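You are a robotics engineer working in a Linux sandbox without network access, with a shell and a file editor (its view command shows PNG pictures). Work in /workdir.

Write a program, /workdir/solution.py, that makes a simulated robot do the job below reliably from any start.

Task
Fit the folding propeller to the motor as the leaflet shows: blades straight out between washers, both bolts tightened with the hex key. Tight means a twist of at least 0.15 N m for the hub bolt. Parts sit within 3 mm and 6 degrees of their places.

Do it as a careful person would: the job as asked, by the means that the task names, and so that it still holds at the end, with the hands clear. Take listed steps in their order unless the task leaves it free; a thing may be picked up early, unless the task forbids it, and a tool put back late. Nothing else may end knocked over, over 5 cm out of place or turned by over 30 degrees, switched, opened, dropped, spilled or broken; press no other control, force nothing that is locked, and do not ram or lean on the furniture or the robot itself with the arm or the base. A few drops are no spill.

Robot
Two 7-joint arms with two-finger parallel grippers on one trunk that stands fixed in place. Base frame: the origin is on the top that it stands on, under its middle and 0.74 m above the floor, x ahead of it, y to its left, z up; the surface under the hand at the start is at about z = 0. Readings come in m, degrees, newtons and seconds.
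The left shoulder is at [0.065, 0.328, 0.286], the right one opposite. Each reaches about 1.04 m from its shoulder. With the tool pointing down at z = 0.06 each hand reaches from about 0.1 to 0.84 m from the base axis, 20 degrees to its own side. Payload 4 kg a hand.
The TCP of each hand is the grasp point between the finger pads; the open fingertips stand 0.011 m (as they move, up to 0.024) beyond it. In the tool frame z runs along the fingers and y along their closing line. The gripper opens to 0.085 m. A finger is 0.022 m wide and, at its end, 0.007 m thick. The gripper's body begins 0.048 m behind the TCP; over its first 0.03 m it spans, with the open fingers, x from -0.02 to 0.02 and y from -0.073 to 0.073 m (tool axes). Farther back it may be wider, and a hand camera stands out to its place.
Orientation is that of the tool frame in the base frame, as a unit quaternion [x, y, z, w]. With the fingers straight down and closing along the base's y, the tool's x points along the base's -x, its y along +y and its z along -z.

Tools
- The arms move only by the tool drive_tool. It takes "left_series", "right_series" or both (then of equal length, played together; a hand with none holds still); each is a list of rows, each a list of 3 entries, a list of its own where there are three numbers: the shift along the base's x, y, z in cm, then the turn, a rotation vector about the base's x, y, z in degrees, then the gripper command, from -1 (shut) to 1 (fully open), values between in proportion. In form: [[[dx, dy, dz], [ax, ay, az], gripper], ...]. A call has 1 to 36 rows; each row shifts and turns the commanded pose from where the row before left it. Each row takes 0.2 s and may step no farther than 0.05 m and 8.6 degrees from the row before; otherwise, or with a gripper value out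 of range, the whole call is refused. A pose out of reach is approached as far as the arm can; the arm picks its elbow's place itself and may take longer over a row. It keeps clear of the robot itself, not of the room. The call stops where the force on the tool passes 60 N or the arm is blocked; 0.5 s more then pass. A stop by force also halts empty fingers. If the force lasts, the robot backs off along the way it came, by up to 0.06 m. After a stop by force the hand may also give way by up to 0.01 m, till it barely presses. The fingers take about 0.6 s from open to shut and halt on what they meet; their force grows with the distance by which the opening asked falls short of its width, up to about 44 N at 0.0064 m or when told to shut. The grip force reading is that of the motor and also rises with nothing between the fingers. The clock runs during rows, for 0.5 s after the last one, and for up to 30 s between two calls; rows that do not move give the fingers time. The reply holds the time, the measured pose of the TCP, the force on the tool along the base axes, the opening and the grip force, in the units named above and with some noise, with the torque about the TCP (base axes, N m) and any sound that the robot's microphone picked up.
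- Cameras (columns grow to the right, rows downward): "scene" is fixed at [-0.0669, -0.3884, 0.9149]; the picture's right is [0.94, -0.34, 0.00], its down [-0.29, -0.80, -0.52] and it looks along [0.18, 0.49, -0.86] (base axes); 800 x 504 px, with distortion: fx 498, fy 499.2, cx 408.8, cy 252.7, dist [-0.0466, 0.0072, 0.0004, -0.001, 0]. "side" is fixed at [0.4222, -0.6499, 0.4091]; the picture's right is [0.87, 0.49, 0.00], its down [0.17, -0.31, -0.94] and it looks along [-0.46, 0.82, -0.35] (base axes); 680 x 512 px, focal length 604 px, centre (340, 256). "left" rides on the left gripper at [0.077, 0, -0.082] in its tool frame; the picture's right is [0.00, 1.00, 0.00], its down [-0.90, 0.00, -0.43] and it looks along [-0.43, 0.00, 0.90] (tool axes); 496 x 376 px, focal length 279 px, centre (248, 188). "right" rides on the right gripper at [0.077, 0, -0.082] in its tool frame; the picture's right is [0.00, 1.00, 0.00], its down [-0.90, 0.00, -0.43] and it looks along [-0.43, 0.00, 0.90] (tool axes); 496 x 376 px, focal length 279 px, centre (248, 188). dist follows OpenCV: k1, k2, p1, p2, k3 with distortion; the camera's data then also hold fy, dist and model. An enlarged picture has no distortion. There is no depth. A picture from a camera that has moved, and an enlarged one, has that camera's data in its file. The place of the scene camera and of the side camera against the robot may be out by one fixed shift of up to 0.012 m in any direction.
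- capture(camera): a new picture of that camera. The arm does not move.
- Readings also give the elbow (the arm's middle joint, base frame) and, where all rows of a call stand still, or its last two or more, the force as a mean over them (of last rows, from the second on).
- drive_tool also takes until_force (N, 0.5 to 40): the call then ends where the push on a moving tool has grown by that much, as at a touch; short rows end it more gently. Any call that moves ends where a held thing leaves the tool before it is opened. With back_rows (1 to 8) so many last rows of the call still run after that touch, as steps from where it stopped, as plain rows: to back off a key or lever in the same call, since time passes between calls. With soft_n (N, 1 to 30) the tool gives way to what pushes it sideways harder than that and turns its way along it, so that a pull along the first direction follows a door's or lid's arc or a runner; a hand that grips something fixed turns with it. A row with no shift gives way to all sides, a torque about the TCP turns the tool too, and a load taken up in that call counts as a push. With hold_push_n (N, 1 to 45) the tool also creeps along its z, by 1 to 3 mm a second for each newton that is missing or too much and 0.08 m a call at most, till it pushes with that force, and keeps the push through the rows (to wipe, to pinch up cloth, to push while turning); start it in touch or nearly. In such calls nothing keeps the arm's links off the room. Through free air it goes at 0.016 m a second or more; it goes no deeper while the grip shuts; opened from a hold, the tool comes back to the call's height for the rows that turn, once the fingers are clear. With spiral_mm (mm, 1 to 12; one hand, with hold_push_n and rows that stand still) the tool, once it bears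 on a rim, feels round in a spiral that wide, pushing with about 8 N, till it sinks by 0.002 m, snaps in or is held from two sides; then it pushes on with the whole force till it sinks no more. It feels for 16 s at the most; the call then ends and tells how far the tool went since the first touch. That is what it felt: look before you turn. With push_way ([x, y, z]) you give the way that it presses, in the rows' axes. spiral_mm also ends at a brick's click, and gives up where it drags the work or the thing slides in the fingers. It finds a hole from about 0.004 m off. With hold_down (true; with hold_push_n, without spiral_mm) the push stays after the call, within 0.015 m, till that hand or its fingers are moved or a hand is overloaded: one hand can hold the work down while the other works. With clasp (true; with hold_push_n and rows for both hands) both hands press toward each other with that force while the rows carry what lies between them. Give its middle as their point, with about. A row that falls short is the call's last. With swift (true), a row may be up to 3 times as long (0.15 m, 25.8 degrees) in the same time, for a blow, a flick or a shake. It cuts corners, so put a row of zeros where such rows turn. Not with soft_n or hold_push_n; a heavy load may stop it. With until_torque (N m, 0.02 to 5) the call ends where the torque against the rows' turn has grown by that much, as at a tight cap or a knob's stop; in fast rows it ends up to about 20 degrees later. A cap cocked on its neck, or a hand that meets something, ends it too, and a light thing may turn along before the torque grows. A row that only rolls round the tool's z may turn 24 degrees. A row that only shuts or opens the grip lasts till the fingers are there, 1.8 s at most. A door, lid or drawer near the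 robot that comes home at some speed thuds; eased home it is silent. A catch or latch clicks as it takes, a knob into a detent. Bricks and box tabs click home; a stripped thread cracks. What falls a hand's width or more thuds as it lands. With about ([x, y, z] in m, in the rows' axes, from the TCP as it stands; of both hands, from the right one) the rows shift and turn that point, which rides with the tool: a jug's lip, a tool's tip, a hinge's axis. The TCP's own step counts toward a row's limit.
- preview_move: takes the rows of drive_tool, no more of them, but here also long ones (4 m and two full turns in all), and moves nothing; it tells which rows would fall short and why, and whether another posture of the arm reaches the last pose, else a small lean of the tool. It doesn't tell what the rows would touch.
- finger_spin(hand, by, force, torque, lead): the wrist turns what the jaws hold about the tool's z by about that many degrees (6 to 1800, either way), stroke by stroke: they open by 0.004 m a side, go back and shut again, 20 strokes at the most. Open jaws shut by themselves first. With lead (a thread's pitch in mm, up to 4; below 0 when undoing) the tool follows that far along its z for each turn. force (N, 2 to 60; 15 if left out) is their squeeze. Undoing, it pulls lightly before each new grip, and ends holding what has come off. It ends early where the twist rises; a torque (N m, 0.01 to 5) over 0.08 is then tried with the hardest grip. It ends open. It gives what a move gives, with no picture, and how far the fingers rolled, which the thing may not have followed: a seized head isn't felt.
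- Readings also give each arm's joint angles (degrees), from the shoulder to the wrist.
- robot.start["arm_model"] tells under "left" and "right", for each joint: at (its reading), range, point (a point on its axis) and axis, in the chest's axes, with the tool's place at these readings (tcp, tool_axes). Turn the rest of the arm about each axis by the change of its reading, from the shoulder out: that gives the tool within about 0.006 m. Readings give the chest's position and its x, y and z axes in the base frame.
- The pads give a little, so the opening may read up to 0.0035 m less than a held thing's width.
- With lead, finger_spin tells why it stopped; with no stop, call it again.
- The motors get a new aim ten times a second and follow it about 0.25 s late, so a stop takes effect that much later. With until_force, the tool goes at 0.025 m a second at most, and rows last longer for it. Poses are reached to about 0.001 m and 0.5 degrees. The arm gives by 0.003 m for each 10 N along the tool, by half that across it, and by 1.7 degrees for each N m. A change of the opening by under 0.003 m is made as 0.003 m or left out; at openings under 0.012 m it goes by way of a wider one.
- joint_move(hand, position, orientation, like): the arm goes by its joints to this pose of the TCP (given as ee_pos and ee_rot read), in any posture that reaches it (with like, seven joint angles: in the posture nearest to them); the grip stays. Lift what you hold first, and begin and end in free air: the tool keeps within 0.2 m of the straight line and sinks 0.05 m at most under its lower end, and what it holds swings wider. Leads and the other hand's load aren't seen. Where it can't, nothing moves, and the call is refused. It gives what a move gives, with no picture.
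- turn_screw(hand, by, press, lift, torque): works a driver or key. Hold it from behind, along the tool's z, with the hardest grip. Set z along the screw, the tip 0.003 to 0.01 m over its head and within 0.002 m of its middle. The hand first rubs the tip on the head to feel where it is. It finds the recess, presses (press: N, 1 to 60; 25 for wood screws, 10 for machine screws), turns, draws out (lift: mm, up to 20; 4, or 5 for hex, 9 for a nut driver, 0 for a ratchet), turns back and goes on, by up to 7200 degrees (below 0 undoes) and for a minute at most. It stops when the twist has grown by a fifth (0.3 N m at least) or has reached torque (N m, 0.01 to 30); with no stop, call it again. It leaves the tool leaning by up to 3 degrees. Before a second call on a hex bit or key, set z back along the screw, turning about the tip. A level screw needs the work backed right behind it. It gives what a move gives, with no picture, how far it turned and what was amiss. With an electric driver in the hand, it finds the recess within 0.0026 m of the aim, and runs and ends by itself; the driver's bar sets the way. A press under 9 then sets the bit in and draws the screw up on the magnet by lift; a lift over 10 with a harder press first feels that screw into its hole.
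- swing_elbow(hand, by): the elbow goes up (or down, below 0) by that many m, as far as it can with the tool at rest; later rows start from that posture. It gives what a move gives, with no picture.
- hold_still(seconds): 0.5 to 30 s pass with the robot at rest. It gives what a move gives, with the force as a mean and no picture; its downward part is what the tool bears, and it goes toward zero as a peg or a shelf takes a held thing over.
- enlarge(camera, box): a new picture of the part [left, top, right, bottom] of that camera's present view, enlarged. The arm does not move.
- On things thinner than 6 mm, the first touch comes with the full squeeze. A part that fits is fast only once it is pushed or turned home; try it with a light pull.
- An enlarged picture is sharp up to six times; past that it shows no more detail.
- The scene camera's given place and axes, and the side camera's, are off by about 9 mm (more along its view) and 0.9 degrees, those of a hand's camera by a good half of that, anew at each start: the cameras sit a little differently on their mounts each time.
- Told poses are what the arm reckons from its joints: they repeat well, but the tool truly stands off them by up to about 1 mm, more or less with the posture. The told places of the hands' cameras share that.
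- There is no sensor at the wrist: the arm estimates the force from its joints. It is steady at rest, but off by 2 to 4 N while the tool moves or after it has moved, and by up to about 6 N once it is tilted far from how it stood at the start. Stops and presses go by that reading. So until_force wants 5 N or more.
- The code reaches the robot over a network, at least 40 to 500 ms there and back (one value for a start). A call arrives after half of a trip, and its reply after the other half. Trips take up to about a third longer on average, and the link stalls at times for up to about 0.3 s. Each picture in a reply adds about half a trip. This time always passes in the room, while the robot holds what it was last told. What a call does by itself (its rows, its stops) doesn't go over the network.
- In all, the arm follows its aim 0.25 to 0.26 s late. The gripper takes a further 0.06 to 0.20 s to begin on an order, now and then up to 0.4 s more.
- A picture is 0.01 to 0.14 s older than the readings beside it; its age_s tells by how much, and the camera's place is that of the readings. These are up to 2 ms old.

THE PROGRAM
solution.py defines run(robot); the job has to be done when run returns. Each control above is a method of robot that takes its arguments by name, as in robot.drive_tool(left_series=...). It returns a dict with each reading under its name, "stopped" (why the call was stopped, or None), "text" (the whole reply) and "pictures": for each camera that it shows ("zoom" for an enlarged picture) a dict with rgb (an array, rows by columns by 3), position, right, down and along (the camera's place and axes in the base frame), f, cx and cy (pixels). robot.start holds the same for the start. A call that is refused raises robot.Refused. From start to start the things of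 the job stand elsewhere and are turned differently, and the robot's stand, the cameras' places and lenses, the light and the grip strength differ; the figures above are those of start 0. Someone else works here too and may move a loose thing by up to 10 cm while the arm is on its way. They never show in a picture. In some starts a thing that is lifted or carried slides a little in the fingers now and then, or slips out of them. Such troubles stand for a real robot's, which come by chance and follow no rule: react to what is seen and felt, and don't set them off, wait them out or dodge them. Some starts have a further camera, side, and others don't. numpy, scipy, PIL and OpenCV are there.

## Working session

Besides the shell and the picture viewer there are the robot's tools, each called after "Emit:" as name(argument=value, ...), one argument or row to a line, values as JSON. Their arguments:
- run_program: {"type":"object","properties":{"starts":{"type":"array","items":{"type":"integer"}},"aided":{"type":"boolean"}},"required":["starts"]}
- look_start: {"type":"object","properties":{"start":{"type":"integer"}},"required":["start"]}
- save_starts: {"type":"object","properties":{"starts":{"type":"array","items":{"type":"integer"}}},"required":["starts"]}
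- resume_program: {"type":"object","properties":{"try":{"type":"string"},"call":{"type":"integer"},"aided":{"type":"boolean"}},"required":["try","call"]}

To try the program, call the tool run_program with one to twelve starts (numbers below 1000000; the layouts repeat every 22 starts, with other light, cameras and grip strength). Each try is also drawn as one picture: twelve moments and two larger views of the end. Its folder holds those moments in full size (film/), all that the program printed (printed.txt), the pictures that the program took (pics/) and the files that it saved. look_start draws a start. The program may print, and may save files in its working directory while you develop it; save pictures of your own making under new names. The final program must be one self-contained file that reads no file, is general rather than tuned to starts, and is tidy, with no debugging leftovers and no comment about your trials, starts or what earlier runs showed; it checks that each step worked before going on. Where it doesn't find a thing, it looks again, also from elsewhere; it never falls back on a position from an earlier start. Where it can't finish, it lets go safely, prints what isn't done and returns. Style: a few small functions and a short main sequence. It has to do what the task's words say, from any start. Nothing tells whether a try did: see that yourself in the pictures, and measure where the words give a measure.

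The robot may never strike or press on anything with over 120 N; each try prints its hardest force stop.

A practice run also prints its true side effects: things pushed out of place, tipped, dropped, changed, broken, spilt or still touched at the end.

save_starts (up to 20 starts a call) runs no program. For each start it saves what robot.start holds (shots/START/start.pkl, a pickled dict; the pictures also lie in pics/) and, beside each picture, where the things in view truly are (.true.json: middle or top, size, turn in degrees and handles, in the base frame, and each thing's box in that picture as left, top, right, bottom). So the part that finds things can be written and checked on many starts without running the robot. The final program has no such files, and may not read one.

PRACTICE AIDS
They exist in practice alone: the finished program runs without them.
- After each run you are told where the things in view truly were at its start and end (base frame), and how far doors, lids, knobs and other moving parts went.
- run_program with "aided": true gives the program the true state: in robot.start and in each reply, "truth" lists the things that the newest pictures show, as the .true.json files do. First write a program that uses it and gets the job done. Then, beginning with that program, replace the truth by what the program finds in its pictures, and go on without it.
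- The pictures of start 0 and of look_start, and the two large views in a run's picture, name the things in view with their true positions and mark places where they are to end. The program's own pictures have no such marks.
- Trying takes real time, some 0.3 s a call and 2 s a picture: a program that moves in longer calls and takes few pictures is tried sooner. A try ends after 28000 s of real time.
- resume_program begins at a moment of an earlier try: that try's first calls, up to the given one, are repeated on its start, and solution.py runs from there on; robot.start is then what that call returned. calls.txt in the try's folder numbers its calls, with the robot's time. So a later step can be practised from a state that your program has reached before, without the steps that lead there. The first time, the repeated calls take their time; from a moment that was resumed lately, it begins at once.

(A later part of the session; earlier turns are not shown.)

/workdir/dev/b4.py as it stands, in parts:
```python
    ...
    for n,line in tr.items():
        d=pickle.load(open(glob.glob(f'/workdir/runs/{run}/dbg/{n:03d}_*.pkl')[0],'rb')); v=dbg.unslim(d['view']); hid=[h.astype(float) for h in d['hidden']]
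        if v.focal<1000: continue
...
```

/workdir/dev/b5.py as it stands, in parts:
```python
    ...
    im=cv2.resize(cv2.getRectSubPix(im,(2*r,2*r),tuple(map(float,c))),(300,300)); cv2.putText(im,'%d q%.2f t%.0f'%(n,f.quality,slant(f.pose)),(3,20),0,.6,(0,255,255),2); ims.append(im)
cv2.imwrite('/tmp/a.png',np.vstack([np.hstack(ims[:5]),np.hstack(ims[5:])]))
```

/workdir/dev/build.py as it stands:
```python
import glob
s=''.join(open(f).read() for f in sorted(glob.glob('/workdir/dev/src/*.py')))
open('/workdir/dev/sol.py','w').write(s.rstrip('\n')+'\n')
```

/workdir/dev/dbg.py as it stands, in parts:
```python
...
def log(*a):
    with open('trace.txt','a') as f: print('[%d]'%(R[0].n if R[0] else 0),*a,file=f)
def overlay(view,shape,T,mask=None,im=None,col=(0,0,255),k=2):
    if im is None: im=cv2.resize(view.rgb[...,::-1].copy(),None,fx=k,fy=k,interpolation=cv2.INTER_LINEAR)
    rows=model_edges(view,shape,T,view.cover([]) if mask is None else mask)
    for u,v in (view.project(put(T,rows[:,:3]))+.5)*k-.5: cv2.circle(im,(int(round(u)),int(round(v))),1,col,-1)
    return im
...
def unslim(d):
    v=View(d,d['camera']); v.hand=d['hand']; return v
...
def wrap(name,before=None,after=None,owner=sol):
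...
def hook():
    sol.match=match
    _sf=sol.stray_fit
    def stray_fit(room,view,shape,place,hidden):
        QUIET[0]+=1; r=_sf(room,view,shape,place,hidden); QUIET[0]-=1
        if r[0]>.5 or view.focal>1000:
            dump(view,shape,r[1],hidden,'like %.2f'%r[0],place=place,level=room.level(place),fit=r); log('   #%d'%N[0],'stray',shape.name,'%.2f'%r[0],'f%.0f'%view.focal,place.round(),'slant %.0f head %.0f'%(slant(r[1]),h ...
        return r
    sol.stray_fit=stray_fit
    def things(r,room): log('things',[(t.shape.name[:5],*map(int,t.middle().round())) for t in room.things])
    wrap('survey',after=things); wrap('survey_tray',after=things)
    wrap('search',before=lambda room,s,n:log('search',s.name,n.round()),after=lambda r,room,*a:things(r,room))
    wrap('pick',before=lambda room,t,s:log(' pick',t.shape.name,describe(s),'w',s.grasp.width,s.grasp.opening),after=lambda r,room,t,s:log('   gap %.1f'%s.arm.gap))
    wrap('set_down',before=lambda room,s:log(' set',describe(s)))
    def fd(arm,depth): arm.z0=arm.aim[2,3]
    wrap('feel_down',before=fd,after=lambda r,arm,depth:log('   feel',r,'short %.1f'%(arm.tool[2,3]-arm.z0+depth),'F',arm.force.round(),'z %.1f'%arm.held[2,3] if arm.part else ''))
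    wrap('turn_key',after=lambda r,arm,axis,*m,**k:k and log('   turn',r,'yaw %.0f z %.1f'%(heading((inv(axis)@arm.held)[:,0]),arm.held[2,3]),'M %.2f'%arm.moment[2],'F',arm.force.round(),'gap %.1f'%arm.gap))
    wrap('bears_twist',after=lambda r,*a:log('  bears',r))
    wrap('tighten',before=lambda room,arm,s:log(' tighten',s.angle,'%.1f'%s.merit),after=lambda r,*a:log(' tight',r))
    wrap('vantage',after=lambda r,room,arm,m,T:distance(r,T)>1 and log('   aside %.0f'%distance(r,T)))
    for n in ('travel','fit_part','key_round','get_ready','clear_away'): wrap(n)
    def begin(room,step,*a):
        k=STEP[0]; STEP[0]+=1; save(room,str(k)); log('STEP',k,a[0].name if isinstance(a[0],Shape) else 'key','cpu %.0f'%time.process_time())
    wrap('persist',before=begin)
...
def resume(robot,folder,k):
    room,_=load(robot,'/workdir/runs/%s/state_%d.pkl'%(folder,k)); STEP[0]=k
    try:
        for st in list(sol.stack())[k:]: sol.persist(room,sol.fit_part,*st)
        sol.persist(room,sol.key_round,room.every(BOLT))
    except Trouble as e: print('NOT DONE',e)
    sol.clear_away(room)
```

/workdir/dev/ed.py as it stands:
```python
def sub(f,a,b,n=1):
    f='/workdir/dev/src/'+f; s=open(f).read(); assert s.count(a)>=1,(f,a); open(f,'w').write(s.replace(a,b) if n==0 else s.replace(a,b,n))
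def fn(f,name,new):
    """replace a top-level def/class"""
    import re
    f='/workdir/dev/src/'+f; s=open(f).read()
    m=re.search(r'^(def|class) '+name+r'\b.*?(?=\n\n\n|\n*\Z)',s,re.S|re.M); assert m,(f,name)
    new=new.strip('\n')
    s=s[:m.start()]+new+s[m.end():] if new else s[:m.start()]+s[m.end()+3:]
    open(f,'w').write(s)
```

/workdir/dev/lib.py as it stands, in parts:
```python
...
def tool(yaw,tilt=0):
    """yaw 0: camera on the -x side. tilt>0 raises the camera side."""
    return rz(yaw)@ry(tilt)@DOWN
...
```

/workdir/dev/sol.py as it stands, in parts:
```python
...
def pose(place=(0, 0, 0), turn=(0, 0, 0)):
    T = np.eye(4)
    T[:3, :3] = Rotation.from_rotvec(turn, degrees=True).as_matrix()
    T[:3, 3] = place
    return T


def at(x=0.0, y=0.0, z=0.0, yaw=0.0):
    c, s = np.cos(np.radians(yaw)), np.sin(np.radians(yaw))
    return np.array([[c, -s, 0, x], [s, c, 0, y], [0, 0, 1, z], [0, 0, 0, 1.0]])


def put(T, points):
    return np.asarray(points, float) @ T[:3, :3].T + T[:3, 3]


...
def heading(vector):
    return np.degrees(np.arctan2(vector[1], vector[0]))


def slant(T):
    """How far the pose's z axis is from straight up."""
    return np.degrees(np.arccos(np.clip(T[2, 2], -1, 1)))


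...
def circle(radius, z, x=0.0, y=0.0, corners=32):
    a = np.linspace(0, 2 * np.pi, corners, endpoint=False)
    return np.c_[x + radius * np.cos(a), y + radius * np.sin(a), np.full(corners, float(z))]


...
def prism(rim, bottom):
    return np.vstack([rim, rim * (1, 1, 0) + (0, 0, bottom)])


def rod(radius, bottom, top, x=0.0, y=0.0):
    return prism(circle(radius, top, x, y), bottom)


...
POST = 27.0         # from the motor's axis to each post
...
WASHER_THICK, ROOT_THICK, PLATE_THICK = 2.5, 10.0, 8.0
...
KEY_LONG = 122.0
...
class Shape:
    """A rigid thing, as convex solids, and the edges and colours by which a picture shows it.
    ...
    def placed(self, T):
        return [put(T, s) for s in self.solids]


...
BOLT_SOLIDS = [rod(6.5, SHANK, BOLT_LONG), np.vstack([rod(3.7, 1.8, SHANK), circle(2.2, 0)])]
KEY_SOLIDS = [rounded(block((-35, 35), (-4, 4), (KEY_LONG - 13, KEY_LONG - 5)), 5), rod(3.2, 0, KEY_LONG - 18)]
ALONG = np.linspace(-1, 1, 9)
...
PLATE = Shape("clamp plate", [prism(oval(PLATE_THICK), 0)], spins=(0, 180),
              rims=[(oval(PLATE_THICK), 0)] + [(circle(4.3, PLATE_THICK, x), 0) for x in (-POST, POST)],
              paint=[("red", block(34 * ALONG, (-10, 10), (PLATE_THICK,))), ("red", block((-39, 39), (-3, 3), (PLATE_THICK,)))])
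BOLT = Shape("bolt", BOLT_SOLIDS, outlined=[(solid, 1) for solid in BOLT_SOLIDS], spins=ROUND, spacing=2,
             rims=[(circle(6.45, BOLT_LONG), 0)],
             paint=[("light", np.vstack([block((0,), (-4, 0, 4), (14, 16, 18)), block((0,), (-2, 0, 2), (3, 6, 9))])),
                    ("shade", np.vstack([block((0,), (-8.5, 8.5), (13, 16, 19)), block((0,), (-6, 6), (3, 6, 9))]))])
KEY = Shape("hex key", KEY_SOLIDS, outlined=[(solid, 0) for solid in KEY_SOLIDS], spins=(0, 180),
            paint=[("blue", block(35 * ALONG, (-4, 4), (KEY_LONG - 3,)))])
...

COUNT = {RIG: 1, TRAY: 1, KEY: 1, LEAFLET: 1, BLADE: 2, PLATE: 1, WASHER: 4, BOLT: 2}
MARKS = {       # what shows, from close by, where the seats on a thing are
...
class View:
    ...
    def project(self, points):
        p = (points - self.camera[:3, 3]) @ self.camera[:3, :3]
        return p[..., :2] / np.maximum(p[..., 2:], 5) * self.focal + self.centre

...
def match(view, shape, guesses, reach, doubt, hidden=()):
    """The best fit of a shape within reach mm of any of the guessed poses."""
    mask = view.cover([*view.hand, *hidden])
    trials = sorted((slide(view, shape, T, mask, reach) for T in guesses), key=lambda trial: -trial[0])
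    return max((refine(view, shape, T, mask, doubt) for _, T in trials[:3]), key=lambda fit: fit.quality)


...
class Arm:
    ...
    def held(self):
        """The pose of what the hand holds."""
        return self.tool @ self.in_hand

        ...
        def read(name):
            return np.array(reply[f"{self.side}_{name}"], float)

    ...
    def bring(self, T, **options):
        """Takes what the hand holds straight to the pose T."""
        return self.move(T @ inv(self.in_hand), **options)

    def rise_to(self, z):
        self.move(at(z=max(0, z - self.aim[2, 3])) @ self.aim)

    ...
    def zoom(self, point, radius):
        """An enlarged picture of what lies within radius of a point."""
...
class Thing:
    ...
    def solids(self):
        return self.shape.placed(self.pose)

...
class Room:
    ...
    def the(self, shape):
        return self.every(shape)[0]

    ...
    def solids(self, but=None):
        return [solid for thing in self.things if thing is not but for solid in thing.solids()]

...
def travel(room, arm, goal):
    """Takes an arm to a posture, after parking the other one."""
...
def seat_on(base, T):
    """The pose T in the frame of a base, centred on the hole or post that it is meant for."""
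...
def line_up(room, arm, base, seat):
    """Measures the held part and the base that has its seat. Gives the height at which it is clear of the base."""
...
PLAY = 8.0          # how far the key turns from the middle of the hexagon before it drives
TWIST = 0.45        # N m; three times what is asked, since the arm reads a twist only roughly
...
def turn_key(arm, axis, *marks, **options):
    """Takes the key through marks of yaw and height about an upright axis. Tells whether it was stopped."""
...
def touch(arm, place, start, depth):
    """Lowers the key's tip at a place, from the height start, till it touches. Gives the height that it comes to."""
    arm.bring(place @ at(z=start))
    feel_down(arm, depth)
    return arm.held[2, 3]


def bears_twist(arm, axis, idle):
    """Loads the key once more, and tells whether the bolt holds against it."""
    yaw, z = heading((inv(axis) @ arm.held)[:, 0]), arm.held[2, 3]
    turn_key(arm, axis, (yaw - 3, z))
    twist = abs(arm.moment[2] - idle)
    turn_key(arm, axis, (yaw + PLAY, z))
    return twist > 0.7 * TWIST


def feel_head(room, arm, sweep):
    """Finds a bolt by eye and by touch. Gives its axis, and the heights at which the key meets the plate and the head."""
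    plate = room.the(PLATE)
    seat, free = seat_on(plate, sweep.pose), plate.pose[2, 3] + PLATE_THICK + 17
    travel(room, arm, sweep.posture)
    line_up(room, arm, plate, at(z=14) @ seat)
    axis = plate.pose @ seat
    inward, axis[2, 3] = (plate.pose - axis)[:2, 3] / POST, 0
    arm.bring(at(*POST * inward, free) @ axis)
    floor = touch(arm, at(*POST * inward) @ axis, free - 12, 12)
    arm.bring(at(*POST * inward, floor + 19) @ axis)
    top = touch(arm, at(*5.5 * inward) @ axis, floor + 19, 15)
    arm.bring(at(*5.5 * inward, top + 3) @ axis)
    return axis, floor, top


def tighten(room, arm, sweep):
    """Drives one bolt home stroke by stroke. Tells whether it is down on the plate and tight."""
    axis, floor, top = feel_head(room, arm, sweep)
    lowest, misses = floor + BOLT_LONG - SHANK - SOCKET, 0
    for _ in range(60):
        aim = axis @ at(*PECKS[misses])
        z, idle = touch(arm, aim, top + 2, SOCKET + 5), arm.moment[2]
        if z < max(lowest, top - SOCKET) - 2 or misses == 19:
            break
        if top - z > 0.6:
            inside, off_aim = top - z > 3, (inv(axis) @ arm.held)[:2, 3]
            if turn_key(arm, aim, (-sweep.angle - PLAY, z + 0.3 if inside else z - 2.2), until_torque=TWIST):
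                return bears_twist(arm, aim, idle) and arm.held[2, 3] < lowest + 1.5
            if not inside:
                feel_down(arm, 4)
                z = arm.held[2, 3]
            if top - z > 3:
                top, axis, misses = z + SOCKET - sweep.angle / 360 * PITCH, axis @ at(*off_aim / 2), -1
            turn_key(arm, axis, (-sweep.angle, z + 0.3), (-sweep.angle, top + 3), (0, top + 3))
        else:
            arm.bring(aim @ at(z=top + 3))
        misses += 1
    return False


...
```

Emit:
run_program(
  starts=[0,1,2,3,4,7],
  aided=true,
)

```text
start 0: the program ran to its end; ended at 3675 s after 2129 calls; force stops 0; side effects: none; picture: runs/030_start0/film.png
truly, at the start (base frame, m): propeller blade middle [0.197, 0.548, 0.007], turned 4.0 degrees; nylon washer middle [0.055, -0.075, 0.016], turned -90.0 degrees; nylon washer middle [0.102, -0.075, 0.016], turned -90.0 degrees; propeller blade middle [0.192, 0.681, 0.007], turned 6.0 degrees; nylon washer middle [0.055, -0.125, 0.016], turned -90.0 degrees; nylon washer middle [0.102, -0.125, 0.016], turned -90.0 degrees; clamp plate middle [0.099, -0.218, 0.004], turned -146.0 degrees; hub bolt middle [0.145, -0.075, 0.015], turned -90.0 degrees; hub bolt middle [0.171, -0.114, 0.012], turned -83.0 degrees; t-handle hex key middle [0.205, -0.1, 0.066], turned -90.0 degrees; leaflet middle [0.467, 0.18, 0.133], turned -84.0 degrees; tape measure middle [0.52, -0.27, 0.033], turned -107.0 degrees
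truly, at the end (base frame, m): propeller blade middle [0.155, 0.387, 0.061], turned 90.0 degrees; nylon washer middle [0.155, 0.224, 0.053], turned -106.0 degrees; nylon washer middle [0.155, 0.277, 0.053], turned 152.0 degrees; propeller blade middle [0.154, 0.114, 0.061], turned -91.0 degrees; nylon washer middle [0.155, 0.224, 0.065], turned 102.0 degrees; nylon washer middle [0.155, 0.277, 0.065], turned 116.0 degrees; clamp plate middle [0.155, 0.25, 0.07], turned 90.0 degrees; hub bolt middle [0.155, 0.223, 0.072], turned -23.0 degrees; hub bolt middle [0.155, 0.277, 0.072], turned -44.0 degrees
[2121] !! set_down the hex key does not go onto its seat
[2121] !! persist the hex key does not go onto its seat
Not done: tightening the bolts and putting the key back, and what follows it: the hex key does not go onto its seat.
calls 2129 time 3674.9 cpu 117

start 1: the program ran to its end; ended at 400 s after 220 calls; force stops 0; side effects: none; picture: runs/030_start1/film.png
truly, at the start (base frame, m): propeller blade middle [0.184, -0.017, 0.007], turned 163.0 degrees; nylon washer middle [0.245, 0.575, 0.016], turned 90.0 degrees; nylon washer middle [0.198, 0.575, 0.016], turned 90.0 degrees; propeller blade middle [0.203, -0.157, 0.007], turned -12.0 degrees; nylon washer middle [0.245, 0.625, 0.016], turned 90.0 degrees; nylon washer middle [0.198, 0.625, 0.016], turned 90.0 degrees; clamp plate middle [0.262, 0.17, 0.004], turned -158.0 degrees; hub bolt middle [0.137, 0.566, 0.012], turned 32.0 degrees; hub bolt middle [0.158, 0.605, 0.012], turned -40.0 degrees; t-handle hex key middle [0.095, 0.6, 0.066], turned 90.0 degrees; tape measure middle [-0.22, 0.77, 0.033], turned 73.0 degrees
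truly, at the end (base frame, m): propeller blade middle [0.184, -0.017, 0.007], turned 163.0 degrees; nylon washer middle [0.245, 0.575, 0.016], turned 90.0 degrees; nylon washer middle [0.217, 0.331, 0.001], turned -119.0 degrees; propeller blade middle [0.203, -0.157, 0.007], turned -12.0 degrees; nylon washer middle [0.245, 0.625, 0.016], turned 90.0 degrees; nylon washer middle [0.198, 0.625, 0.016], turned 90.0 degrees; clamp plate middle [0.262, 0.17, 0.004], turned -158.0 degrees; hub bolt middle [0.137, 0.566, 0.012], turned 32.0 degrees; hub bolt middle [0.158, 0.605, 0.012], turned -40.0 degrees
[68] !! travel a washer is lost
[91] !! pick a washer is lost
[106] !! pick a washer is lost
[121] !! pick a washer is lost
[136] !! pick a washer is lost
[151] !! pick a washer is lost
[166] !! pick a washer is lost
[181] !! pick a washer is lost
[196] !! pick a washer is lost
[211] !! pick a washer is lost
[216] !! persist it did not come right
Not done: fitting a washer, and what follows it: it did not come right.
calls 220 time 399.5 cpu 58

start 2: the program ran to its end; ended at 1343 s after 727 calls; force stops 0; side effects: none; picture: runs/030_start2/film.png
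truly, at the start (base frame, m): propeller blade middle [0.226, 0.511, 0.007], turned -34.0 degrees; nylon washer middle [0.055, -0.075, 0.016], turned -90.0 degrees; nylon washer middle [0.122, -0.071, 0.012], turned -87.0 degrees; propeller blade middle [0.135, 0.707, 0.007], turned 24.0 degrees; nylon washer middle [0.055, -0.125, 0.016], turned -90.0 degrees; nylon washer middle [0.102, -0.125, 0.016], turned -90.0 degrees; clamp plate middle [0.032, 0.178, 0.004], turned 147.0 degrees; hub bolt middle [0.168, -0.077, 0.012], turned 68.0 degrees; hub bolt middle [0.145, -0.125, 0.015], turned -90.0 degrees; leaflet middle [0.39, 0.186, 0.133], turned -94.0 degrees; t-handle hex key middle [0.205, -0.1, 0.066], turned -90.0 degrees; washer carton middle [0.545, 0.755, 0.035], turned -86.0 degrees
truly, at the end (base frame, m): propeller blade middle [0.155, 0.387, 0.061], turned 90.0 degrees; nylon washer middle [0.155, 0.277, 0.053], turned -61.0 degrees; nylon washer middle [0.155, 0.223, 0.065], turned -12.0 degrees; propeller blade middle [0.154, 0.114, 0.061], turned -90.0 degrees; nylon washer middle [0.155, 0.277, 0.065], turned 115.0 degrees; nylon washer middle [0.155, 0.223, 0.053], turned 103.0 degrees; clamp plate middle [0.155, 0.25, 0.07], turned 90.0 degrees; hub bolt middle [0.155, 0.277, 0.072], turned -36.0 degrees; hub bolt middle [0.155, 0.223, 0.072], turned 50.0 degrees
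calls 727 time 1343.2 cpu 124

start 3: the program ran to its end; ended at 548 s after 274 calls; force stops 0; side effects: fp low0 on the floor; picture: runs/030_start3/film.png
truly, at the start (base frame, m): propeller blade middle [0.262, 0.03, 0.007], turned -13.0 degrees; nylon washer middle [0.055, -0.575, 0.016], turned -90.0 degrees; nylon washer middle [0.102, -0.575, 0.016], turned -90.0 degrees; propeller blade middle [0.245, 0.218, 0.007], turned 47.0 degrees; nylon washer middle [0.055, -0.625, 0.016], turned -90.0 degrees; nylon washer middle [0.102, -0.625, 0.016], turned -90.0 degrees; clamp plate middle [0.056, -0.119, 0.004], turned -58.0 degrees; hub bolt middle [0.145, -0.575, 0.015], turned -90.0 degrees; hub bolt middle [0.164, -0.625, 0.012], turned -15.0 degrees; leaflet middle [0.431, -0.37, 0.133], turned -78.0 degrees; t-handle hex key middle [0.205, -0.6, 0.066], turned -90.0 degrees
truly, at the end (base frame, m): propeller blade middle [0.262, 0.03, 0.007], turned -13.0 degrees; nylon washer middle [0.632, -0.015, -0.739], turned -76.0 degrees; nylon washer middle [0.155, -0.277, 0.053], turned 55.0 degrees; propeller blade middle [0.245, 0.218, 0.007], turned 47.0 degrees; nylon washer middle [0.055, -0.625, 0.016], turned -90.0 degrees; nylon washer middle [0.102, -0.625, 0.016], turned -90.0 degrees; clamp plate middle [0.056, -0.119, 0.004], turned -58.0 degrees; hub bolt middle [0.145, -0.575, 0.015], turned -90.0 degrees; hub bolt middle [0.164, -0.625, 0.012], turned -15.0 degrees; t-handle hex key middle [0.205, -0.6, 0.066], turned -90.0 degrees
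[85] !! travel a washer is lost
[270] !! search a washer is nowhere to be seen
Not done: fitting a washer, and what follows it: a washer is nowhere to be seen.
calls 274 time 548.3 cpu 98

start 4: the program ran to its end; ended at 1047 s after 471 calls; force stops 0; side effects: none; picture: runs/030_start4/film.png
truly, at the start (base frame, m): propeller blade middle [0.238, 0.077, 0.007], turned 0.0 degrees; nylon washer middle [0.055, -0.575, 0.016], turned -90.0 degrees; nylon washer middle [0.103, -0.575, 0.016], turned -88.0 degrees; propeller blade middle [0.177, 0.234, 0.007], turned 1.0 degrees; nylon washer middle [0.055, -0.625, 0.016], turned -90.0 degrees; nylon washer middle [0.102, -0.625, 0.016], turned -90.0 degrees; clamp plate middle [0.065, -0.225, 0.004], turned 126.0 degrees; hub bolt middle [0.145, -0.575, 0.015], turned -90.0 degrees; hub bolt middle [0.145, -0.625, 0.015], turned -90.0 degrees; t-handle hex key middle [0.205, -0.6, 0.066], turned -90.0 degrees; leaflet middle [0.364, -0.221, 0.133], turned -78.0 degrees
truly, at the end (base frame, m): propeller blade middle [0.154, -0.386, 0.061], turned -90.0 degrees; nylon washer middle [0.155, -0.222, 0.053], turned 59.0 degrees; nylon washer middle [0.155, -0.277, 0.053], turned 57.0 degrees; propeller blade middle [0.155, -0.113, 0.061], turned 90.0 degrees; nylon washer middle [0.156, -0.222, 0.065], turned 82.0 degrees; nylon washer middle [0.155, -0.277, 0.065], turned 75.0 degrees; clamp plate middle [0.156, -0.25, 0.07], turned 90.0 degrees; hub bolt middle [0.155, -0.223, 0.072], turned 30.0 degrees; hub bolt middle [0.155, -0.277, 0.072], turned -26.0 degrees; t-handle hex key middle [0.205, -0.6, 0.066], turned -90.0 degrees
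[129] !! pick a blade is lost
calls 471 time 1046.8 cpu 48

start 7: the program ran to its end; ended at 519 s after 217 calls; force stops 0; side effects: none; picture: runs/030_start7/film.png
truly, at the start (base frame, m): propeller blade middle [0.176, -0.504, 0.007], turned -148.0 degrees; nylon washer middle [0.245, 0.075, 0.016], turned 90.0 degrees; nylon washer middle [0.198, 0.075, 0.016], turned 90.0 degrees; propeller blade middle [0.097, -0.687, 0.007], turned -177.0 degrees; nylon washer middle [0.245, 0.125, 0.016], turned 90.0 degrees; nylon washer middle [0.198, 0.125, 0.016], turned 90.0 degrees; clamp plate middle [0.063, -0.21, 0.004], turned -107.0 degrees; hub bolt middle [0.155, 0.075, 0.015], turned 90.0 degrees; hub bolt middle [0.139, 0.126, 0.012], turned 37.0 degrees
truly, at the end (base frame, m): propeller blade middle [0.145, -0.387, 0.061], turned -90.0 degrees; nylon washer middle [0.145, -0.223, 0.053], turned -55.0 degrees; nylon washer middle [0.145, -0.278, 0.053], turned 121.0 degrees; propeller blade middle [0.145, -0.113, 0.061], turned 90.0 degrees; nylon washer middle [-0.034, -0.242, 0.001], turned 160.0 degrees; nylon washer middle [0.146, -0.277, 0.066], turned 138.0 degrees; clamp plate middle [0.063, -0.21, 0.004], turned -107.0 degrees; hub bolt middle [0.155, 0.075, 0.015], turned 90.0 degrees; hub bolt middle [0.139, 0.126, 0.012], turned 37.0 degrees
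[131] !! travel a blade is lost
[204] !! set_down a washer is lost
[212] !! fit_part neither arm can bring a washer to its place
[212] !! fit_part neither arm can bring a washer to its place
[212] !! fit_part neither arm can bring a washer to its place
[212] !! fit_part neither arm can bring a washer to its place
[212] !! fit_part neither arm can bring a washer to its place
[212] !! fit_part neither arm can bring a washer to its place
[212] !! fit_part neither arm can bring a washer to its place
[212] !! fit_part neither arm can bring a washer to its place
[212] !! fit_part neither arm can bring a washer to its place
[212] !! persist neither arm can bring a washer to its place
Not done: fitting a washer, and what follows it: neither arm can bring a washer to its place.
calls 217 time 519.1 cpu 41
```

```bash
cd /workdir; for s in 1 3 7; do echo == $s; grep -n "!!" runs/030_start$s/trace.txt | head -1 | cut -d: -f1 | { read n; sed -n "$((n-7)),$((n+1))p" runs/030_start$s/trace.txt | cut -c1-170; }; done; grep -E "^(6[3-9]) " runs/030_start1/calls.txt;  grep -E "^(8[0-6]) " runs/030_start3/calls.txt; grep -E "^(12[6-9]|13[0-2]) " runs/030_start7/calls.txt; grep "^\[20[0-9]\]" runs/030_start7/trace.txt | cut -c1-170 | head -12; grep "^\[19[0-9]\]" runs/030_start7/trace.txt | cut -c1-170
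```

```text
== 1
[57] STEP 0 washer cpu 38
[57]  pick washer l m-1.3 t25 yaw60 at [198. 574.  15.] w 30 42.0
[60]    #40 look_again washer q0.98 n153 [ 1.2 -0.4  0.3  0.  -0.   0. ] TRUE-seen [-1.   1.3 -0.7] yaw -89.8 tilt 0.0
[63]    feel False short 0.3 F [-1.  1. -2.] 
[65]    gap 28.6
[65]  set l m-4.2 t25 yaw-60 at [144. 222.  55.]
[68] STOPPED joint_move stopped (left hand): the held thing left the tool; the commanded pose is now the measured one
[68] !! in travel : a washer is lost
[68] search washer [216. 316.  99.]
== 3
[73]  pick washer r m-1.1 t25 yaw-90 at [  55. -575.   15.] w 30 42.0
[79]    #18 look_again washer q0.96 n137 [-0.   1.2  0.1 -0.   0.   0. ] TRUE-seen [ 0.3 -0.9 -0.3] yaw -89.9 tilt 0.0
[82]    feel False short -0.1 F [-1.  1. -1.] 
[84]    gap 30.0
[84]  set r m-3.9 t25 yaw60 at [ 155. -224.   55.]
[85] STOPPED joint_move stopped (right hand): the held thing left the tool; the commanded pose is now the measured one
[85] TEXT heard: thud
[85] !! in travel : a washer is lost
[85] search washer [  11. -485.   98.]
== 7
[120] STEP 3 blade cpu 18
[120]  pick blade r m-0.7 t25 yaw-177 at [ 206. -682.   -0.] w 32 44.0
[125]    #28 look_again blade q0.91 n185 [-0.4 -0.6 -0.   0.  -0.  -0.1] TRUE-seen [0.2 0.3 0.8] yaw 0.4 tilt 0.0
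[128]    feel False short -0.2 F [-0. -0.  1.] 
[130]    gap 31.9
[130]  set r m-5.0 t25 yaw90 at [ 146. -223.   54.]
[131] STOPPED joint_move stopped (right hand): the held thing left the tool; the commanded pose is now the measured one
[131] !! in travel : a blade is lost
[131] search blade [ 260. -578.   68.]
63 148.7 s drive_tool
64 149.9 s drive_tool
65 151.6 s drive_tool
66 156.6 s joint_move
67 161.3 s joint_move
68 163.0 s joint_move
69 164.6 s drive_tool
80 208.1 s drive_tool
81 209.5 s drive_tool
82 212.0 s drive_tool
83 213.2 s drive_tool
84 214.8 s drive_tool
85 225.8 s joint_move
86 227.3 s drive_tool
126 286.8 s drive_tool
127 288.4 s drive_tool
128 291.1 s drive_tool
129 293.0 s drive_tool
130 294.8 s drive_tool
131 296.9 s joint_move
132 298.7 s drive_tool
[200] STOPPED drive_tool stopped in row 4 (left hand): the held thing left the tool; the commanded pose is now the measured one
[204]    #38 look_again washer q0.24 n165 [ 6.2 -3.5 -0.  -0.  -0.   0. ] TRUE-seen [ -6.7   3.6 -12.7] yaw 19.9 tilt 0.0
[204] !! in set_down : a washer is lost
[204] search washer [ 146. -223.   66.]
[192]    #37 look_again washer q0.98 n156 [ 0.3 -0.4  0.3 -0.  -0.  -0. ] TRUE-seen [-0.1  0.4 -0.4] yaw -89.8 tilt 0.0
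[195]    feel False short 0.5 F [0. 2. 3.] 
[197]    gap 29.9
[197]  set l m-0.4 t25 yaw105 at [ 146. -223.   68.]
```

```bash
cd /workdir; sed -n '/^\[68\] search/,/^\[106\] !!/p' runs/030_start1/trace.txt | grep -v small_things | cut -c1-170 | head -30; grep -c . runs/030_start0/trace.txt; grep -E "tight|STEP 9|set |check_hold hex|line_up bores|!!" runs/030_start0/trace.txt | sed -n '/STEP 9/,$p' | cut -c1-150 | head -50
```

```text
[68] search washer [216. 316.  99.]
[73]    #41 stray washer 1.19 f329 [239. 309.   8.] slant 0 head 172 TRUE-seen [ 0.9  1.1 -0.3] yaw 53.1 tilt 0.0
[74]    #42 stray washer 1.11 f1637 [240. 309.   1.] slant 0 head -36 TRUE-seen [ 1.   1.1 -0.3] yaw 52.8 tilt 0.0
[74] things [('motor', 145, 249, 21), ('tray', 169, 599, 6), ('hex k', 94, 599, 100), ('blade', 198, -21, 6), ('blade', 189, -154, 6), ('clamp', 261, 169, 4), ('leafl', -
[74]  pick washer r m-4.9 t0 yaw0 at [240. 309.   0.] w 30 38
[85]    #43 look_again washer q0.98 n181 [ 1.3  0.5  0.1  0.  -0.  -0. ] TRUE-seen [-0.3  0.6 -0.4] yaw 52.8 tilt 0.0
[88]    feel False short 2.1 F [-1. -2.  4.] 
[91] STOPPED drive_tool stopped in row 5 (right hand): the held thing left the tool; the commanded pose is now the measured one
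[91] !! in pick : a washer is lost
[91] search washer [241. 310.  42.]
[95]    #44 stray washer 1.19 f421 [240. 309.   8.] slant 0 head 3 TRUE-seen [-0.1  0.5 -0.2] yaw 53.9 tilt 0.0
[96]    #45 stray washer 1.18 f1637 [241. 308.   1.] slant 0 head -10 TRUE-seen [-0.   0.5 -0.2] yaw 53.2 tilt 0.0
[96] things [('motor', 145, 249, 21), ('tray', 169, 599, 6), ('hex k', 94, 599, 100), ('blade', 198, -21, 6), ('blade', 189, -154, 6), ('clamp', 261, 169, 4), ('leafl', -
[96]  pick washer r m-4.9 t0 yaw1 at [241. 309.  -0.] w 30 38
[99]    #46 look_again washer q0.98 n182 [ 0.3  0.2  0.2 -0.  -0.  -0. ] TRUE-seen [-0.3  0.3 -0.4] yaw 53.2 tilt 0.0
[102]    feel False short 2.4 F [-1. -1.  5.] 
[106] !! in pick : a washer is lost
890
[301] STEP 9 key cpu 82
[308]  tighten 180 -3.0
[312]    #55 check_hold hex key q0.89 n87 [ 0.5 -2.3 -0.2 -0.5 -0.2 -0.3] TRUE-seen [ 0.1 -0.5  0.1] yaw 0.2 tilt 0.0
[395]  tight False
[396]  tighten 180 -3.0
[400]    #57 check_hold hex key q0.90 n86 [-0.1 -0.1 -0.2 -0.4  0.  -0. ] TRUE-seen [-0.2  0.5  1.1] yaw 0.2 tilt 0.0
[434]  tight False
[435]  tighten 180 -3.0
[438]    #59 check_hold hex key q0.93 n85 [ 0.1 -0.4  0.  -0.2 -0.1  0.4] TRUE-seen [ 0.4 -0.1  0.9] yaw -0.3 tilt 0.0
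[475]  tight False
[476]  tighten 180 -3.0
[479]    #61 check_hold hex key q0.91 n85 [-0.3 -0.4 -0.  -0.1  0.2  0.1] TRUE-seen [ 0.7 -0.4  0.9] yaw -0.2 tilt 1.0
[513]  tight False
[514]  tighten 60 -0.0
[517]    #63 check_hold hex key q0.94 n81 [-0.3  0.  -0.2  0.1 -0.   0.5] TRUE-seen [ 0.3 -0.7  1.2] yaw -0.4 tilt 0.0
[584]  tight False
[585]  tighten 60 -0.0
[588]    #65 check_hold hex key q0.88 n84 [ 0.   0.   0.1  0.   0.  -0.2] TRUE-seen [ 0.7 -0.6  1. ] yaw -0.9 tilt 0.0
[655]  tight False
[656]  tighten 60 -0.0
[659]    #67 check_hold hex key q0.89 n85 [-0.2 -0.  -0.2 -0.   0.  -0. ] TRUE-seen [ 0.6 -0.8  0.8] yaw -0.9 tilt 0.0
[830]  tight False
[831]  tighten 60 -0.0
[834]    #69 check_hold hex key q0.89 n84 [ 1.2 -0.1  0.  -0.  -0.1  0.1] TRUE-seen [-0.1 -1.5  0.6] yaw -0.9 tilt 0.0
[901]  tight False
[902]  set r m-8.1 t-8 yaw-90 at [205. -99.   5.]
[906]    #71 check_hold hex key q0.96 n85 [-0.1  0.1  0.2 -0.1 -0.1 -0.5] TRUE-seen [0.2 0.2 0.5] yaw 0.3 tilt 0.0
[907]    #72 line_up bores q0.83 n41 [-0.3  0.7 -0.  -0.   0.  -0. ] 
[912]    #73 check_hold hex key q0.96 n84 [ 0.  -0.2 -0.1 -0.1 -0.  -0.1] TRUE-seen [0.5 0.3 0.7] yaw -0.1 tilt 0.0
[913]    #74 line_up bores q0.88 n40 [-0.1  0.  -0.   0.   0.  -0. ] 
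[941]  tighten 180 -3.0
[945]    #77 check_hold hex key q0.92 n88 [-1.3 -0.5 -0.8  0.7  0.4 -0.1] TRUE-seen [0.1 1.8 1.3] yaw 0.3 tilt 2.0
[955]  tight False
[956]  tighten 180 -3.0
[959]    #79 check_hold hex key q0.91 n90 [ 0.3 -1.3 -0.5 -0.4 -0.2 -0.1] TRUE-seen [0.7 2.6 1.6] yaw -0.0 tilt 1.0
[969]  tight False
[970]  tighten 180 -3.0
[973]    #81 check_hold hex key q0.92 n90 [ 0.2 -0.5 -0.2 -0.2 -0.1 -0. ] TRUE-seen [0.1 3.  2.1] yaw 0.1 tilt 2.0
[983]  tight False
[984]  tighten 180 -3.0
[987]    #83 check_hold hex key q0.89 n91 [ 0.2 -0.3 -0.  -0.1 -0.1 -0. ] TRUE-seen [0.3 3.  1.8] yaw 0.0 tilt 2.0
[1017]  tight False
[1018]  tighten 60 -0.0
[1021]    #85 check_hold hex key q0.89 n91 [ 1.1 -0.1 -0.3  0.1 -0.6  0.3] TRUE-seen [ 3.5 -1.5  2.4] yaw -0.2 tilt 3.0
[1040]  tight False
[1041]  tighten 60 -0.0
[1044]    #87 check_hold hex key q0.89 n92 [-0.2 -0.1 -0.1 -0.1  0.   0. ] TRUE-seen [ 3.2 -0.8  2.4] yaw -0.6 tilt 2.0
[1066]  tight False
[1067]  tighten 60 -0.0
[1070]    #89 check_hold hex key q0.91 n89 [ 0. -0. -0. -0. -0. -0.] TRUE-seen [ 3.  -1.4  2.8] yaw -0.1 tilt 2.0
```

```bash
cd /workdir; sed -n '/^\[308\]  tighten/,/^\[434\]  tight/p' runs/030_start0/trace.txt | cut -c1-110 | head -48; echo; sed -n '/^\[514\]  tighten/,/^\[584\]  tight/p' runs/030_start0/trace.txt | cut -c1-110 | head -14
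```

```text
[308]  tighten 180 -3.0
[312]    #55 check_hold hex key q0.89 n87 [ 0.5 -2.3 -0.2 -0.5 -0.2 -0.3] TRUE-seen [ 0.1 -0.5  0.1] yaw 0.2 t
[313]    #56 line_up clamp plate q0.93 n128 [ 0.3  0.5 -0.   0.   0.   0.1] TRUE-seen [-0.1 -1.4  0.1] yaw -0.
[316]    feel True short 6.6 F [0. 0. 2.] z 74.4
[317] TEXT right hand out of reach, approached as far as the arm can: row 2 (row 2: the arm would meet the oth
[319]    feel True short 9.7 F [0. 0. 1.] z 88.1
[322]    feel True short 7.8 F [-0.  1.  2.] z 88.2
[325]    feel True short 7.8 F [-1.  0.  2.] z 88.1
[328]    feel True short 7.9 F [-1. -1.  1.] z 88.2
[331]    feel True short 7.9 F [-0. -0.  1.] z 88.2
[334]    feel True short 8.0 F [-1. -0.  1.] z 88.4
[337]    feel True short 7.9 F [0. 0. 2.] z 88.2
[340]    feel True short 7.7 F [-1. -1.  0.] z 88.0
[343]    feel True short 6.4 F [ 0. -1.  1.] z 86.7
[344]    turn False yaw 172 z 85.1 M 0.03 F [-1.  2.  4.] gap 17.9
[345]    feel False short 2.1 F [-0.  0.  6.] z 82.7
[348]    feel True short 8.5 F [ 0. -1.  1.] z 87.6
[351]    feel False short 3.6 F [ 0. -2.  6.] z 82.7
[352]    turn False yaw 172 z 82.0 M 0.20 F [0. 0. 6.] gap 17.9
[355]    feel True short 8.0 F [-0. -1.  0.] z 87.1
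[358]    feel True short 6.7 F [1. 0. 1.] z 85.8
[359]    turn False yaw 172 z 84.5 M 0.19 F [-0.  4.  2.] gap 17.9
[360]    feel False short 2.0 F [0. 2. 3.] z 81.8
[363]    feel True short 6.0 F [ 0. -1.  2.] z 81.8
[364]    turn False yaw 172 z 81.4 M 0.13 F [-0.  0. -0.] gap 17.9
[367]    feel False short 2.9 F [-1. -2.  6.] z 81.1
[368]    turn False yaw 172 z 80.5 M 0.05 F [2. 0. 4.] gap 17.9
[371]    feel False short 3.4 F [1. 0. 5.] z 80.8
[372]    turn False yaw 172 z 80.0 M 0.12 F [-1. -0.  6.] gap 17.9
[375]    feel True short 2.7 F [0. 0. 2.] z 79.9
[376]    turn False yaw 172 z 79.8 M 0.03 F [-1.  2. -1.] gap 17.9
[379]    feel False short 2.9 F [0. 0. 6.] z 79.2
[380]    turn False yaw 172 z 78.7 M 0.06 F [0. 0. 5.] gap 17.9
[383]    feel True short 6.7 F [-1. -0.  1.] z 82.3
[384]    turn False yaw 172 z 80.8 M 0.13 F [-1.  1.  0.] gap 17.9
[385]    feel False short 2.8 F [-2.  2.  4.] z 79.0
[388]    feel False short 2.9 F [ 1. -1.  7.] z 78.3
[389]    turn False yaw 172 z 77.8 M 0.12 F [-0.  1.  3.] gap 17.9
[392]    feel True short 2.7 F [-0.  1.  1.] z 77.4
[393]    turn True yaw 179 z 77.1 M 0.15 F [-1.  1.  1.] gap 17.9
[395]   bears False
[395]  tight False
[396]  tighten 180 -3.0
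[400]    #57 check_hold hex key q0.90 n86 [-0.1 -0.1 -0.2 -0.4  0.  -0. ] TRUE-seen [-0.2  0.5  1.1] yaw 0.2 t
[401]    #58 line_up clamp plate q0.88 n127 [ 0.1  0.2 -0.   0.  -0.   0.2] TRUE-seen [-0.2 -1.6 -0.9] yaw -0.
[404]    feel True short 6.2 F [-0. -0.  1.] z 74.1
[407]    feel True short 3.9 F [-1.  0.  2.] z 82.0
[410]    feel True short 7.6 F [0. 1. 1.] z 81.8

[514]  tighten 60 -0.0
[517]    #63 check_hold hex key q0.94 n81 [-0.3  0.  -0.2  0.1 -0.   0.5] TRUE-seen [ 0.3 -0.7  1.2] yaw -0.4 
[518]    #64 line_up clamp plate q0.82 n124 [ 1.   0.1 -0.   0.  -0.  -0.1] TRUE-seen [-1.3 -1.6 -0.8] yaw -0.
[521]    feel True short 5.8 F [-0. -1.  3.] z 73.7
[524]    feel True short 10.2 F [-1. -0.  3.] z 87.8
[527]    feel True short 7.8 F [-1. -2.  2.] z 87.9
[530]    feel True short 7.8 F [-1. -1.  2.] z 87.8
[533]    feel True short 7.8 F [0. 0. 2.] z 87.9
[536]    feel True short 7.9 F [-2. -1.  2.] z 88.0
[539]    feel True short 8.0 F [-0. -0.  2.] z 88.1
[542]    feel True short 8.0 F [-0. -1.  2.] z 88.0
[545]    feel True short 7.8 F [-1. -1.  2.] z 87.9
[548]    feel True short 7.9 F [-0. -2.  2.] z 87.9
[551]    feel True short 7.4 F [-2. -1.  1.] z 87.5
```

```bash
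cd /workdir; sed -n '/^\[396\]  tighten/,/^\[476\]  tighten/p' runs/030_start0/trace.txt | cut -c1-90 | grep -vE "short 7\.[5-9]|short 8\.[0-3]|#" | head -30; for s in 2 4; do echo == $s; sed -n '/STEP 9/,$p' runs/030_start$s/trace.txt | grep -E "tight|bears|turn True|set |TEXT|line_up" | cut -c1-130; done
```

```text
[396]  tighten 180 -3.0
[404]    feel True short 6.2 F [-0. -0.  1.] z 74.1
[407]    feel True short 3.9 F [-1.  0.  2.] z 82.0
[431]    feel True short 2.7 F [ 0. -1.  2.] z 76.9
[432]    turn True yaw -7 z 77.1 M -0.01 F [-0. -1.  1.] gap 17.9
[434]   bears False
[434]  tight False
[435]  tighten 180 -3.0
[442]    feel True short 6.1 F [ 0. -1.  2.] z 74.0
[445]    feel True short 3.7 F [-0. -0.  1.] z 81.7
[472]    feel True short 3.2 F [-1. -2.  1.] z 77.1
[473]    turn True yaw -14 z 77.1 M 0.03 F [-1. -0. -0.] gap 17.9
[475]   bears False
[475]  tight False
[476]  tighten 180 -3.0
== 2
[336]  tighten 180 -3.7
[341]    #84 line_up clamp plate q0.98 n128 [-2.1  1.3 -0.   0.   0.   0.2] TRUE-seen [2.3 0.4 0.1] yaw -0.4 tilt 0.0
[407]  tight False
[408]  tighten 180 -3.7
[412]    #86 line_up clamp plate q0.99 n128 [-0.1  0.2 -0.   0.   0.  -0.1] TRUE-seen [2.4 0.2 0.1] yaw -0.3 tilt 0.0
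[421]  tight False
[422]  tighten 180 -3.7
[426]    #88 line_up clamp plate q0.98 n128 [-0.  -0.1 -0.   0.   0.   0. ] TRUE-seen [2.4 0.2 0.1] yaw -0.3 tilt 0.0
[488]  tight False
[489]  tighten 180 -3.7
[493]    #90 line_up clamp plate q0.96 n129 [ 0.1  0.1 -0.   0.   0.   0. ] TRUE-seen [2.3 0.1 0.1] yaw -0.4 tilt 0.0
[566]    turn True yaw -150 z 77.0 M -0.03 F [-0.  0. -2.] gap 18.2
[568]   bears True
[568]  tight True
[569]  tighten 120 -5.5
[573]    #92 line_up clamp plate q0.93 n115 [ 0.7  0.9 -0.   0.  -0.  -0.1] TRUE-seen [ 1.7 -0.7 -0.9] yaw -0.3 tilt 0.0
[708]    turn True yaw -42 z 76.3 M 0.14 F [-1.  2. -2.] gap 18.2
[710]   bears True
[710]  tight True
[711]  set l m-9.0 t-15 yaw-90 at [ 203. -101.    5.]
[717]    #94 line_up bores q0.94 n36 [ 0.1 -1.3 -0.   0.   0.  -0. ] 
== 4
[287]  tighten 120 -5.4
[293]    #51 line_up clamp plate q0.90 n128 [-0.1 -0.5  0.   0.   0.   0.1] TRUE-seen [ 0.4  1.1 -0.1] yaw 0.1 tilt 0.0
[388]    turn True yaw -93 z 76.9 M -0.12 F [ 0.  0. -1.] gap 18.0
[390]   bears True
[390]  tight True
[391]  tighten 180 -4.0
[395]    #53 line_up clamp plate q0.96 n109 [ 0.8  0.7 -0.   0.   0.   0.1] TRUE-seen [ 0.6  0.5 -1.1] yaw 0.0 tilt 0.0
[399] TEXT right hand out of reach, approached as far as the arm can: row 2 (row 2: the arm would meet the robot's body; short by 
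[452]    turn True yaw -142 z 77.0 M -0.04 F [-2. -2. -2.] gap 18.0
[454]   bears True
[454]  tight True
[455]  set r m-9.0 t-15 yaw90 at [ 205. -599.    5.]
[462]    #55 line_up bores q0.95 n38 [-0.6  1.  -0.   0.  -0.   0. ] 
```

```bash
cd /workdir/dev; cat > k3.py <<'EOF'
import sol,dbg,pickle,glob,sys
from sol import *
def load(run,n):
    d=pickle.load(open(glob.glob(f'/workdir/runs/{run}/dbg/{n:03d}_*.pkl')[0],'rb')); return dbg.unslim(d['view']),d
P2=Shape("p",PLATE.solids,rims=PLATE.rims[1:],outlined=[(PLATE.solids[0],0)])
HEAD=Shape("h",rims=[(circle(6.3,0),1)])
ims=[]
for run,n,top in (('030_start0',56,88.1),('030_start0',64,87.8),('030_start2',84,88),('030_start4',51,88)):
    va,da=load(run,n-1); vb,db=load(run,n); K=da['fit'][0]; P=db['fit'][0]
    f=match(vb,P2,db['guesses'],6,db['doubt'],db['hidden'])
    x=min((-27,27),key=lambda x:norm(put(P,(x,0,0))[:2]-K[:2,3]))
    h=match(vb,BOLT,[P@at(x,0,top-20-P[2,3])],4,(4,4,.05,.01,.01,.01),BOLT.placed(at())+KEY.placed(K))
    R=K[:3,:3].T
    print(run,n,'q %.2f %.2f'%(db['fit'][1],f.quality),'silhouette-rim',R@(put(f.pose,(x,0,0))-put(P,(x,0,0))),'head-rim q%.2f'%h.quality,R@(h.pose[:3,3]-put(P,(x,0,0))),'cam',(R@(vb.camera[:3,3]-K[:3,3])).round())
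    im=dbg.overlay(vb,KEY,K,k=2); im=dbg.overlay(vb,PLATE,P,im=im,col=(0,255,0)); im=dbg.overlay(vb,BOLT,h.pose,im=im,col=(255,0,0))
    c=(vb.project(put(P,(x,0,15)))*2).astype(int); ims.append(cv2.getRectSubPix(im,(330,420),tuple(map(float,c))))
cv2.imwrite('/tmp/a.png',np.hstack(ims))
EOF
python3 k3.py
```

```text
030_start0 56 q 0.93 0.87 silhouette-rim [-0.27  0.05  0.  ] head-rim q0.88 [ 0.58 -0.06  1.23] cam [-97.   2. 204.]
030_start0 64 q 0.82 0.78 silhouette-rim [ 0.21 -0.39 -0.  ] head-rim q0.83 [0.82 0.2  0.96] cam [-95.   3. 205.]
030_start2 84 q 0.98 0.81 silhouette-rim [ 0.33 -0.14 -0.01] head-rim q0.84 [-0.15 -0.43  1.12] cam [-106.   -0.  195.]
030_start4 51 q 0.90 0.92 silhouette-rim [-0.27  0.03  0.01] head-rim q0.87 [-0.18  0.2   0.94] cam [-105.   -3.  190.]
```

View /tmp/a.png

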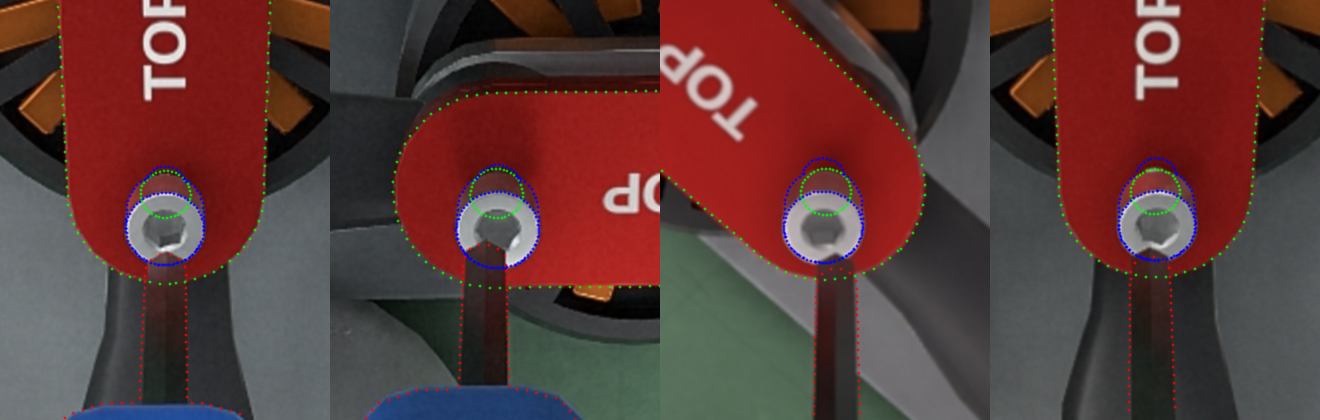

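```bash
cd /workdir/dev; python3 - <<'EOF'
from ed import *
sub('b_shapes.py','rod(3.2, 0, KEY_LONG - 18)]','prism(circle(3.46, KEY_LONG - 18, corners=6), 0)]')
sub('b_shapes.py','''COUNT = {''','''HEAD = Shape("bolt head", rims=[(circle(6.3, 0), 1)])

COUNT = {''')
fn('i_key.py','bears_twist','''
def bears_twist(arm, axis, idle):
    """Turns on by small steps, and tells whether the bolt comes to hold against the whole twist."""
    yaw, z = heading((inv(axis) @ arm.held)[:, 0]), arm.held[2, 3]
    for turned in range(3, 25, 3):
        turn_key(arm, axis, (yaw - turned, z))
        twist = abs(arm.moment[2] - idle)
        if twist > TWIST:
            break
    turn_key(arm, axis, (yaw + PLAY / 2, z))
    return twist > TWIST
''')
fn('i_key.py','feel_head','''
def feel_head(room, arm, sweep):
    """Finds a bolt roughly by eye. Gives its axis, and the heights at which the key meets the plate and the head."""
    plate = room.the(PLATE)
    seat, free = seat_on(plate, sweep.pose), plate.pose[2, 3] + PLATE_THICK + 19
    travel(room, arm, sweep.posture)
    line_up(room, arm, plate, at(z=14) @ seat)
    axis = plate.pose @ seat
    inward, axis[2, 3] = (plate.pose - axis)[:2, 3] / POST, 0
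    arm.bring(at(*15 * inward, free) @ axis)
    floor = touch(arm, at(*15 * inward) @ axis, free - 14, 12)
    arm.bring(at(*15 * inward, floor + 19) @ axis)
    top = touch(arm, at(*5.5 * inward) @ axis, floor + 19, 15)
    arm.rise_to(arm.tool[2, 3] + 3)
    return axis, floor, top


def sight_head(arm, axis, top):
    """Measures the key's tip and the bolt's head side by side in one picture. Gives the bolt's axis."""
    level = (2, 2, 0.05, 0.01, 0.01, 0.01)
    arm.bring(axis @ at(9, 0, top + 2))
    view = arm.zoom(put(axis, (4, 0, top)), 18)
    tip = match(view, KEY, [arm.held], 3, level)
    head = match(view, HEAD, [axis @ at(z=top)], 3, level)
    if min(tip.quality, head.quality) < 0.6:
        return axis
    arm.in_hand = inv(arm.tool) @ tip.pose
    return at(*(head.pose - axis)[:2, 3]) @ axis
''')
sub('i_key.py','''    lowest, misses = floor''','''    axis = sight_head(arm, axis, top)
    lowest, misses = floor''')
sub('i_key.py','''inside, off_aim = top - z > 3, (inv(axis) @ arm.held)[:2, 3]''','''inside, off_aim = top - z > 3, (inv(aim) @ arm.held)[:2, 3]''')
sub('i_key.py','axis @ at(*off_aim / 2), -1','aim @ at(*off_aim / 2), -1')
s=open('dbg.py').read()
s=s.replace("    wrap('bears_twist'","    wrap('touch',after=lambda r,arm,place,*a:log('      off',(inv(place)@arm.held)[:2,3].round(1),'at',arm.held[:2,3].round(1),'sl %.1f'%slant(arm.held)))\n    wrap('bears_twist'")
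s=s.replace("after=lambda r,*a:log('  bears',r)","after=lambda r,arm,*a:log('  bears',r,'M %.2f'%arm.moment[2])")
s=s.replace("k and log('   turn'","(k or len(m)==1) and log('   turn'")
open('dbg.py','w').write(s)
EOF
python3 build.py; cat > res.sh <<'EOF'
#!/bin/bash
# res.sh folder step
cat > /workdir/solution.py <<EOT
import sys,os; os.environ['OMP_NUM_THREADS']='1'; sys.path.insert(0,'/workdir/dev')
import sol,dbg,time; dbg.hook()
def run(robot):
    dbg.resume(robot,'$1',$2)
EOT
grep "STEP $2" /workdir/runs/$1/trace.txt
EOF
chmod +x res.sh; ./res.sh 030_start0 9
```

```text
[301] STEP 9 key cpu 82
```

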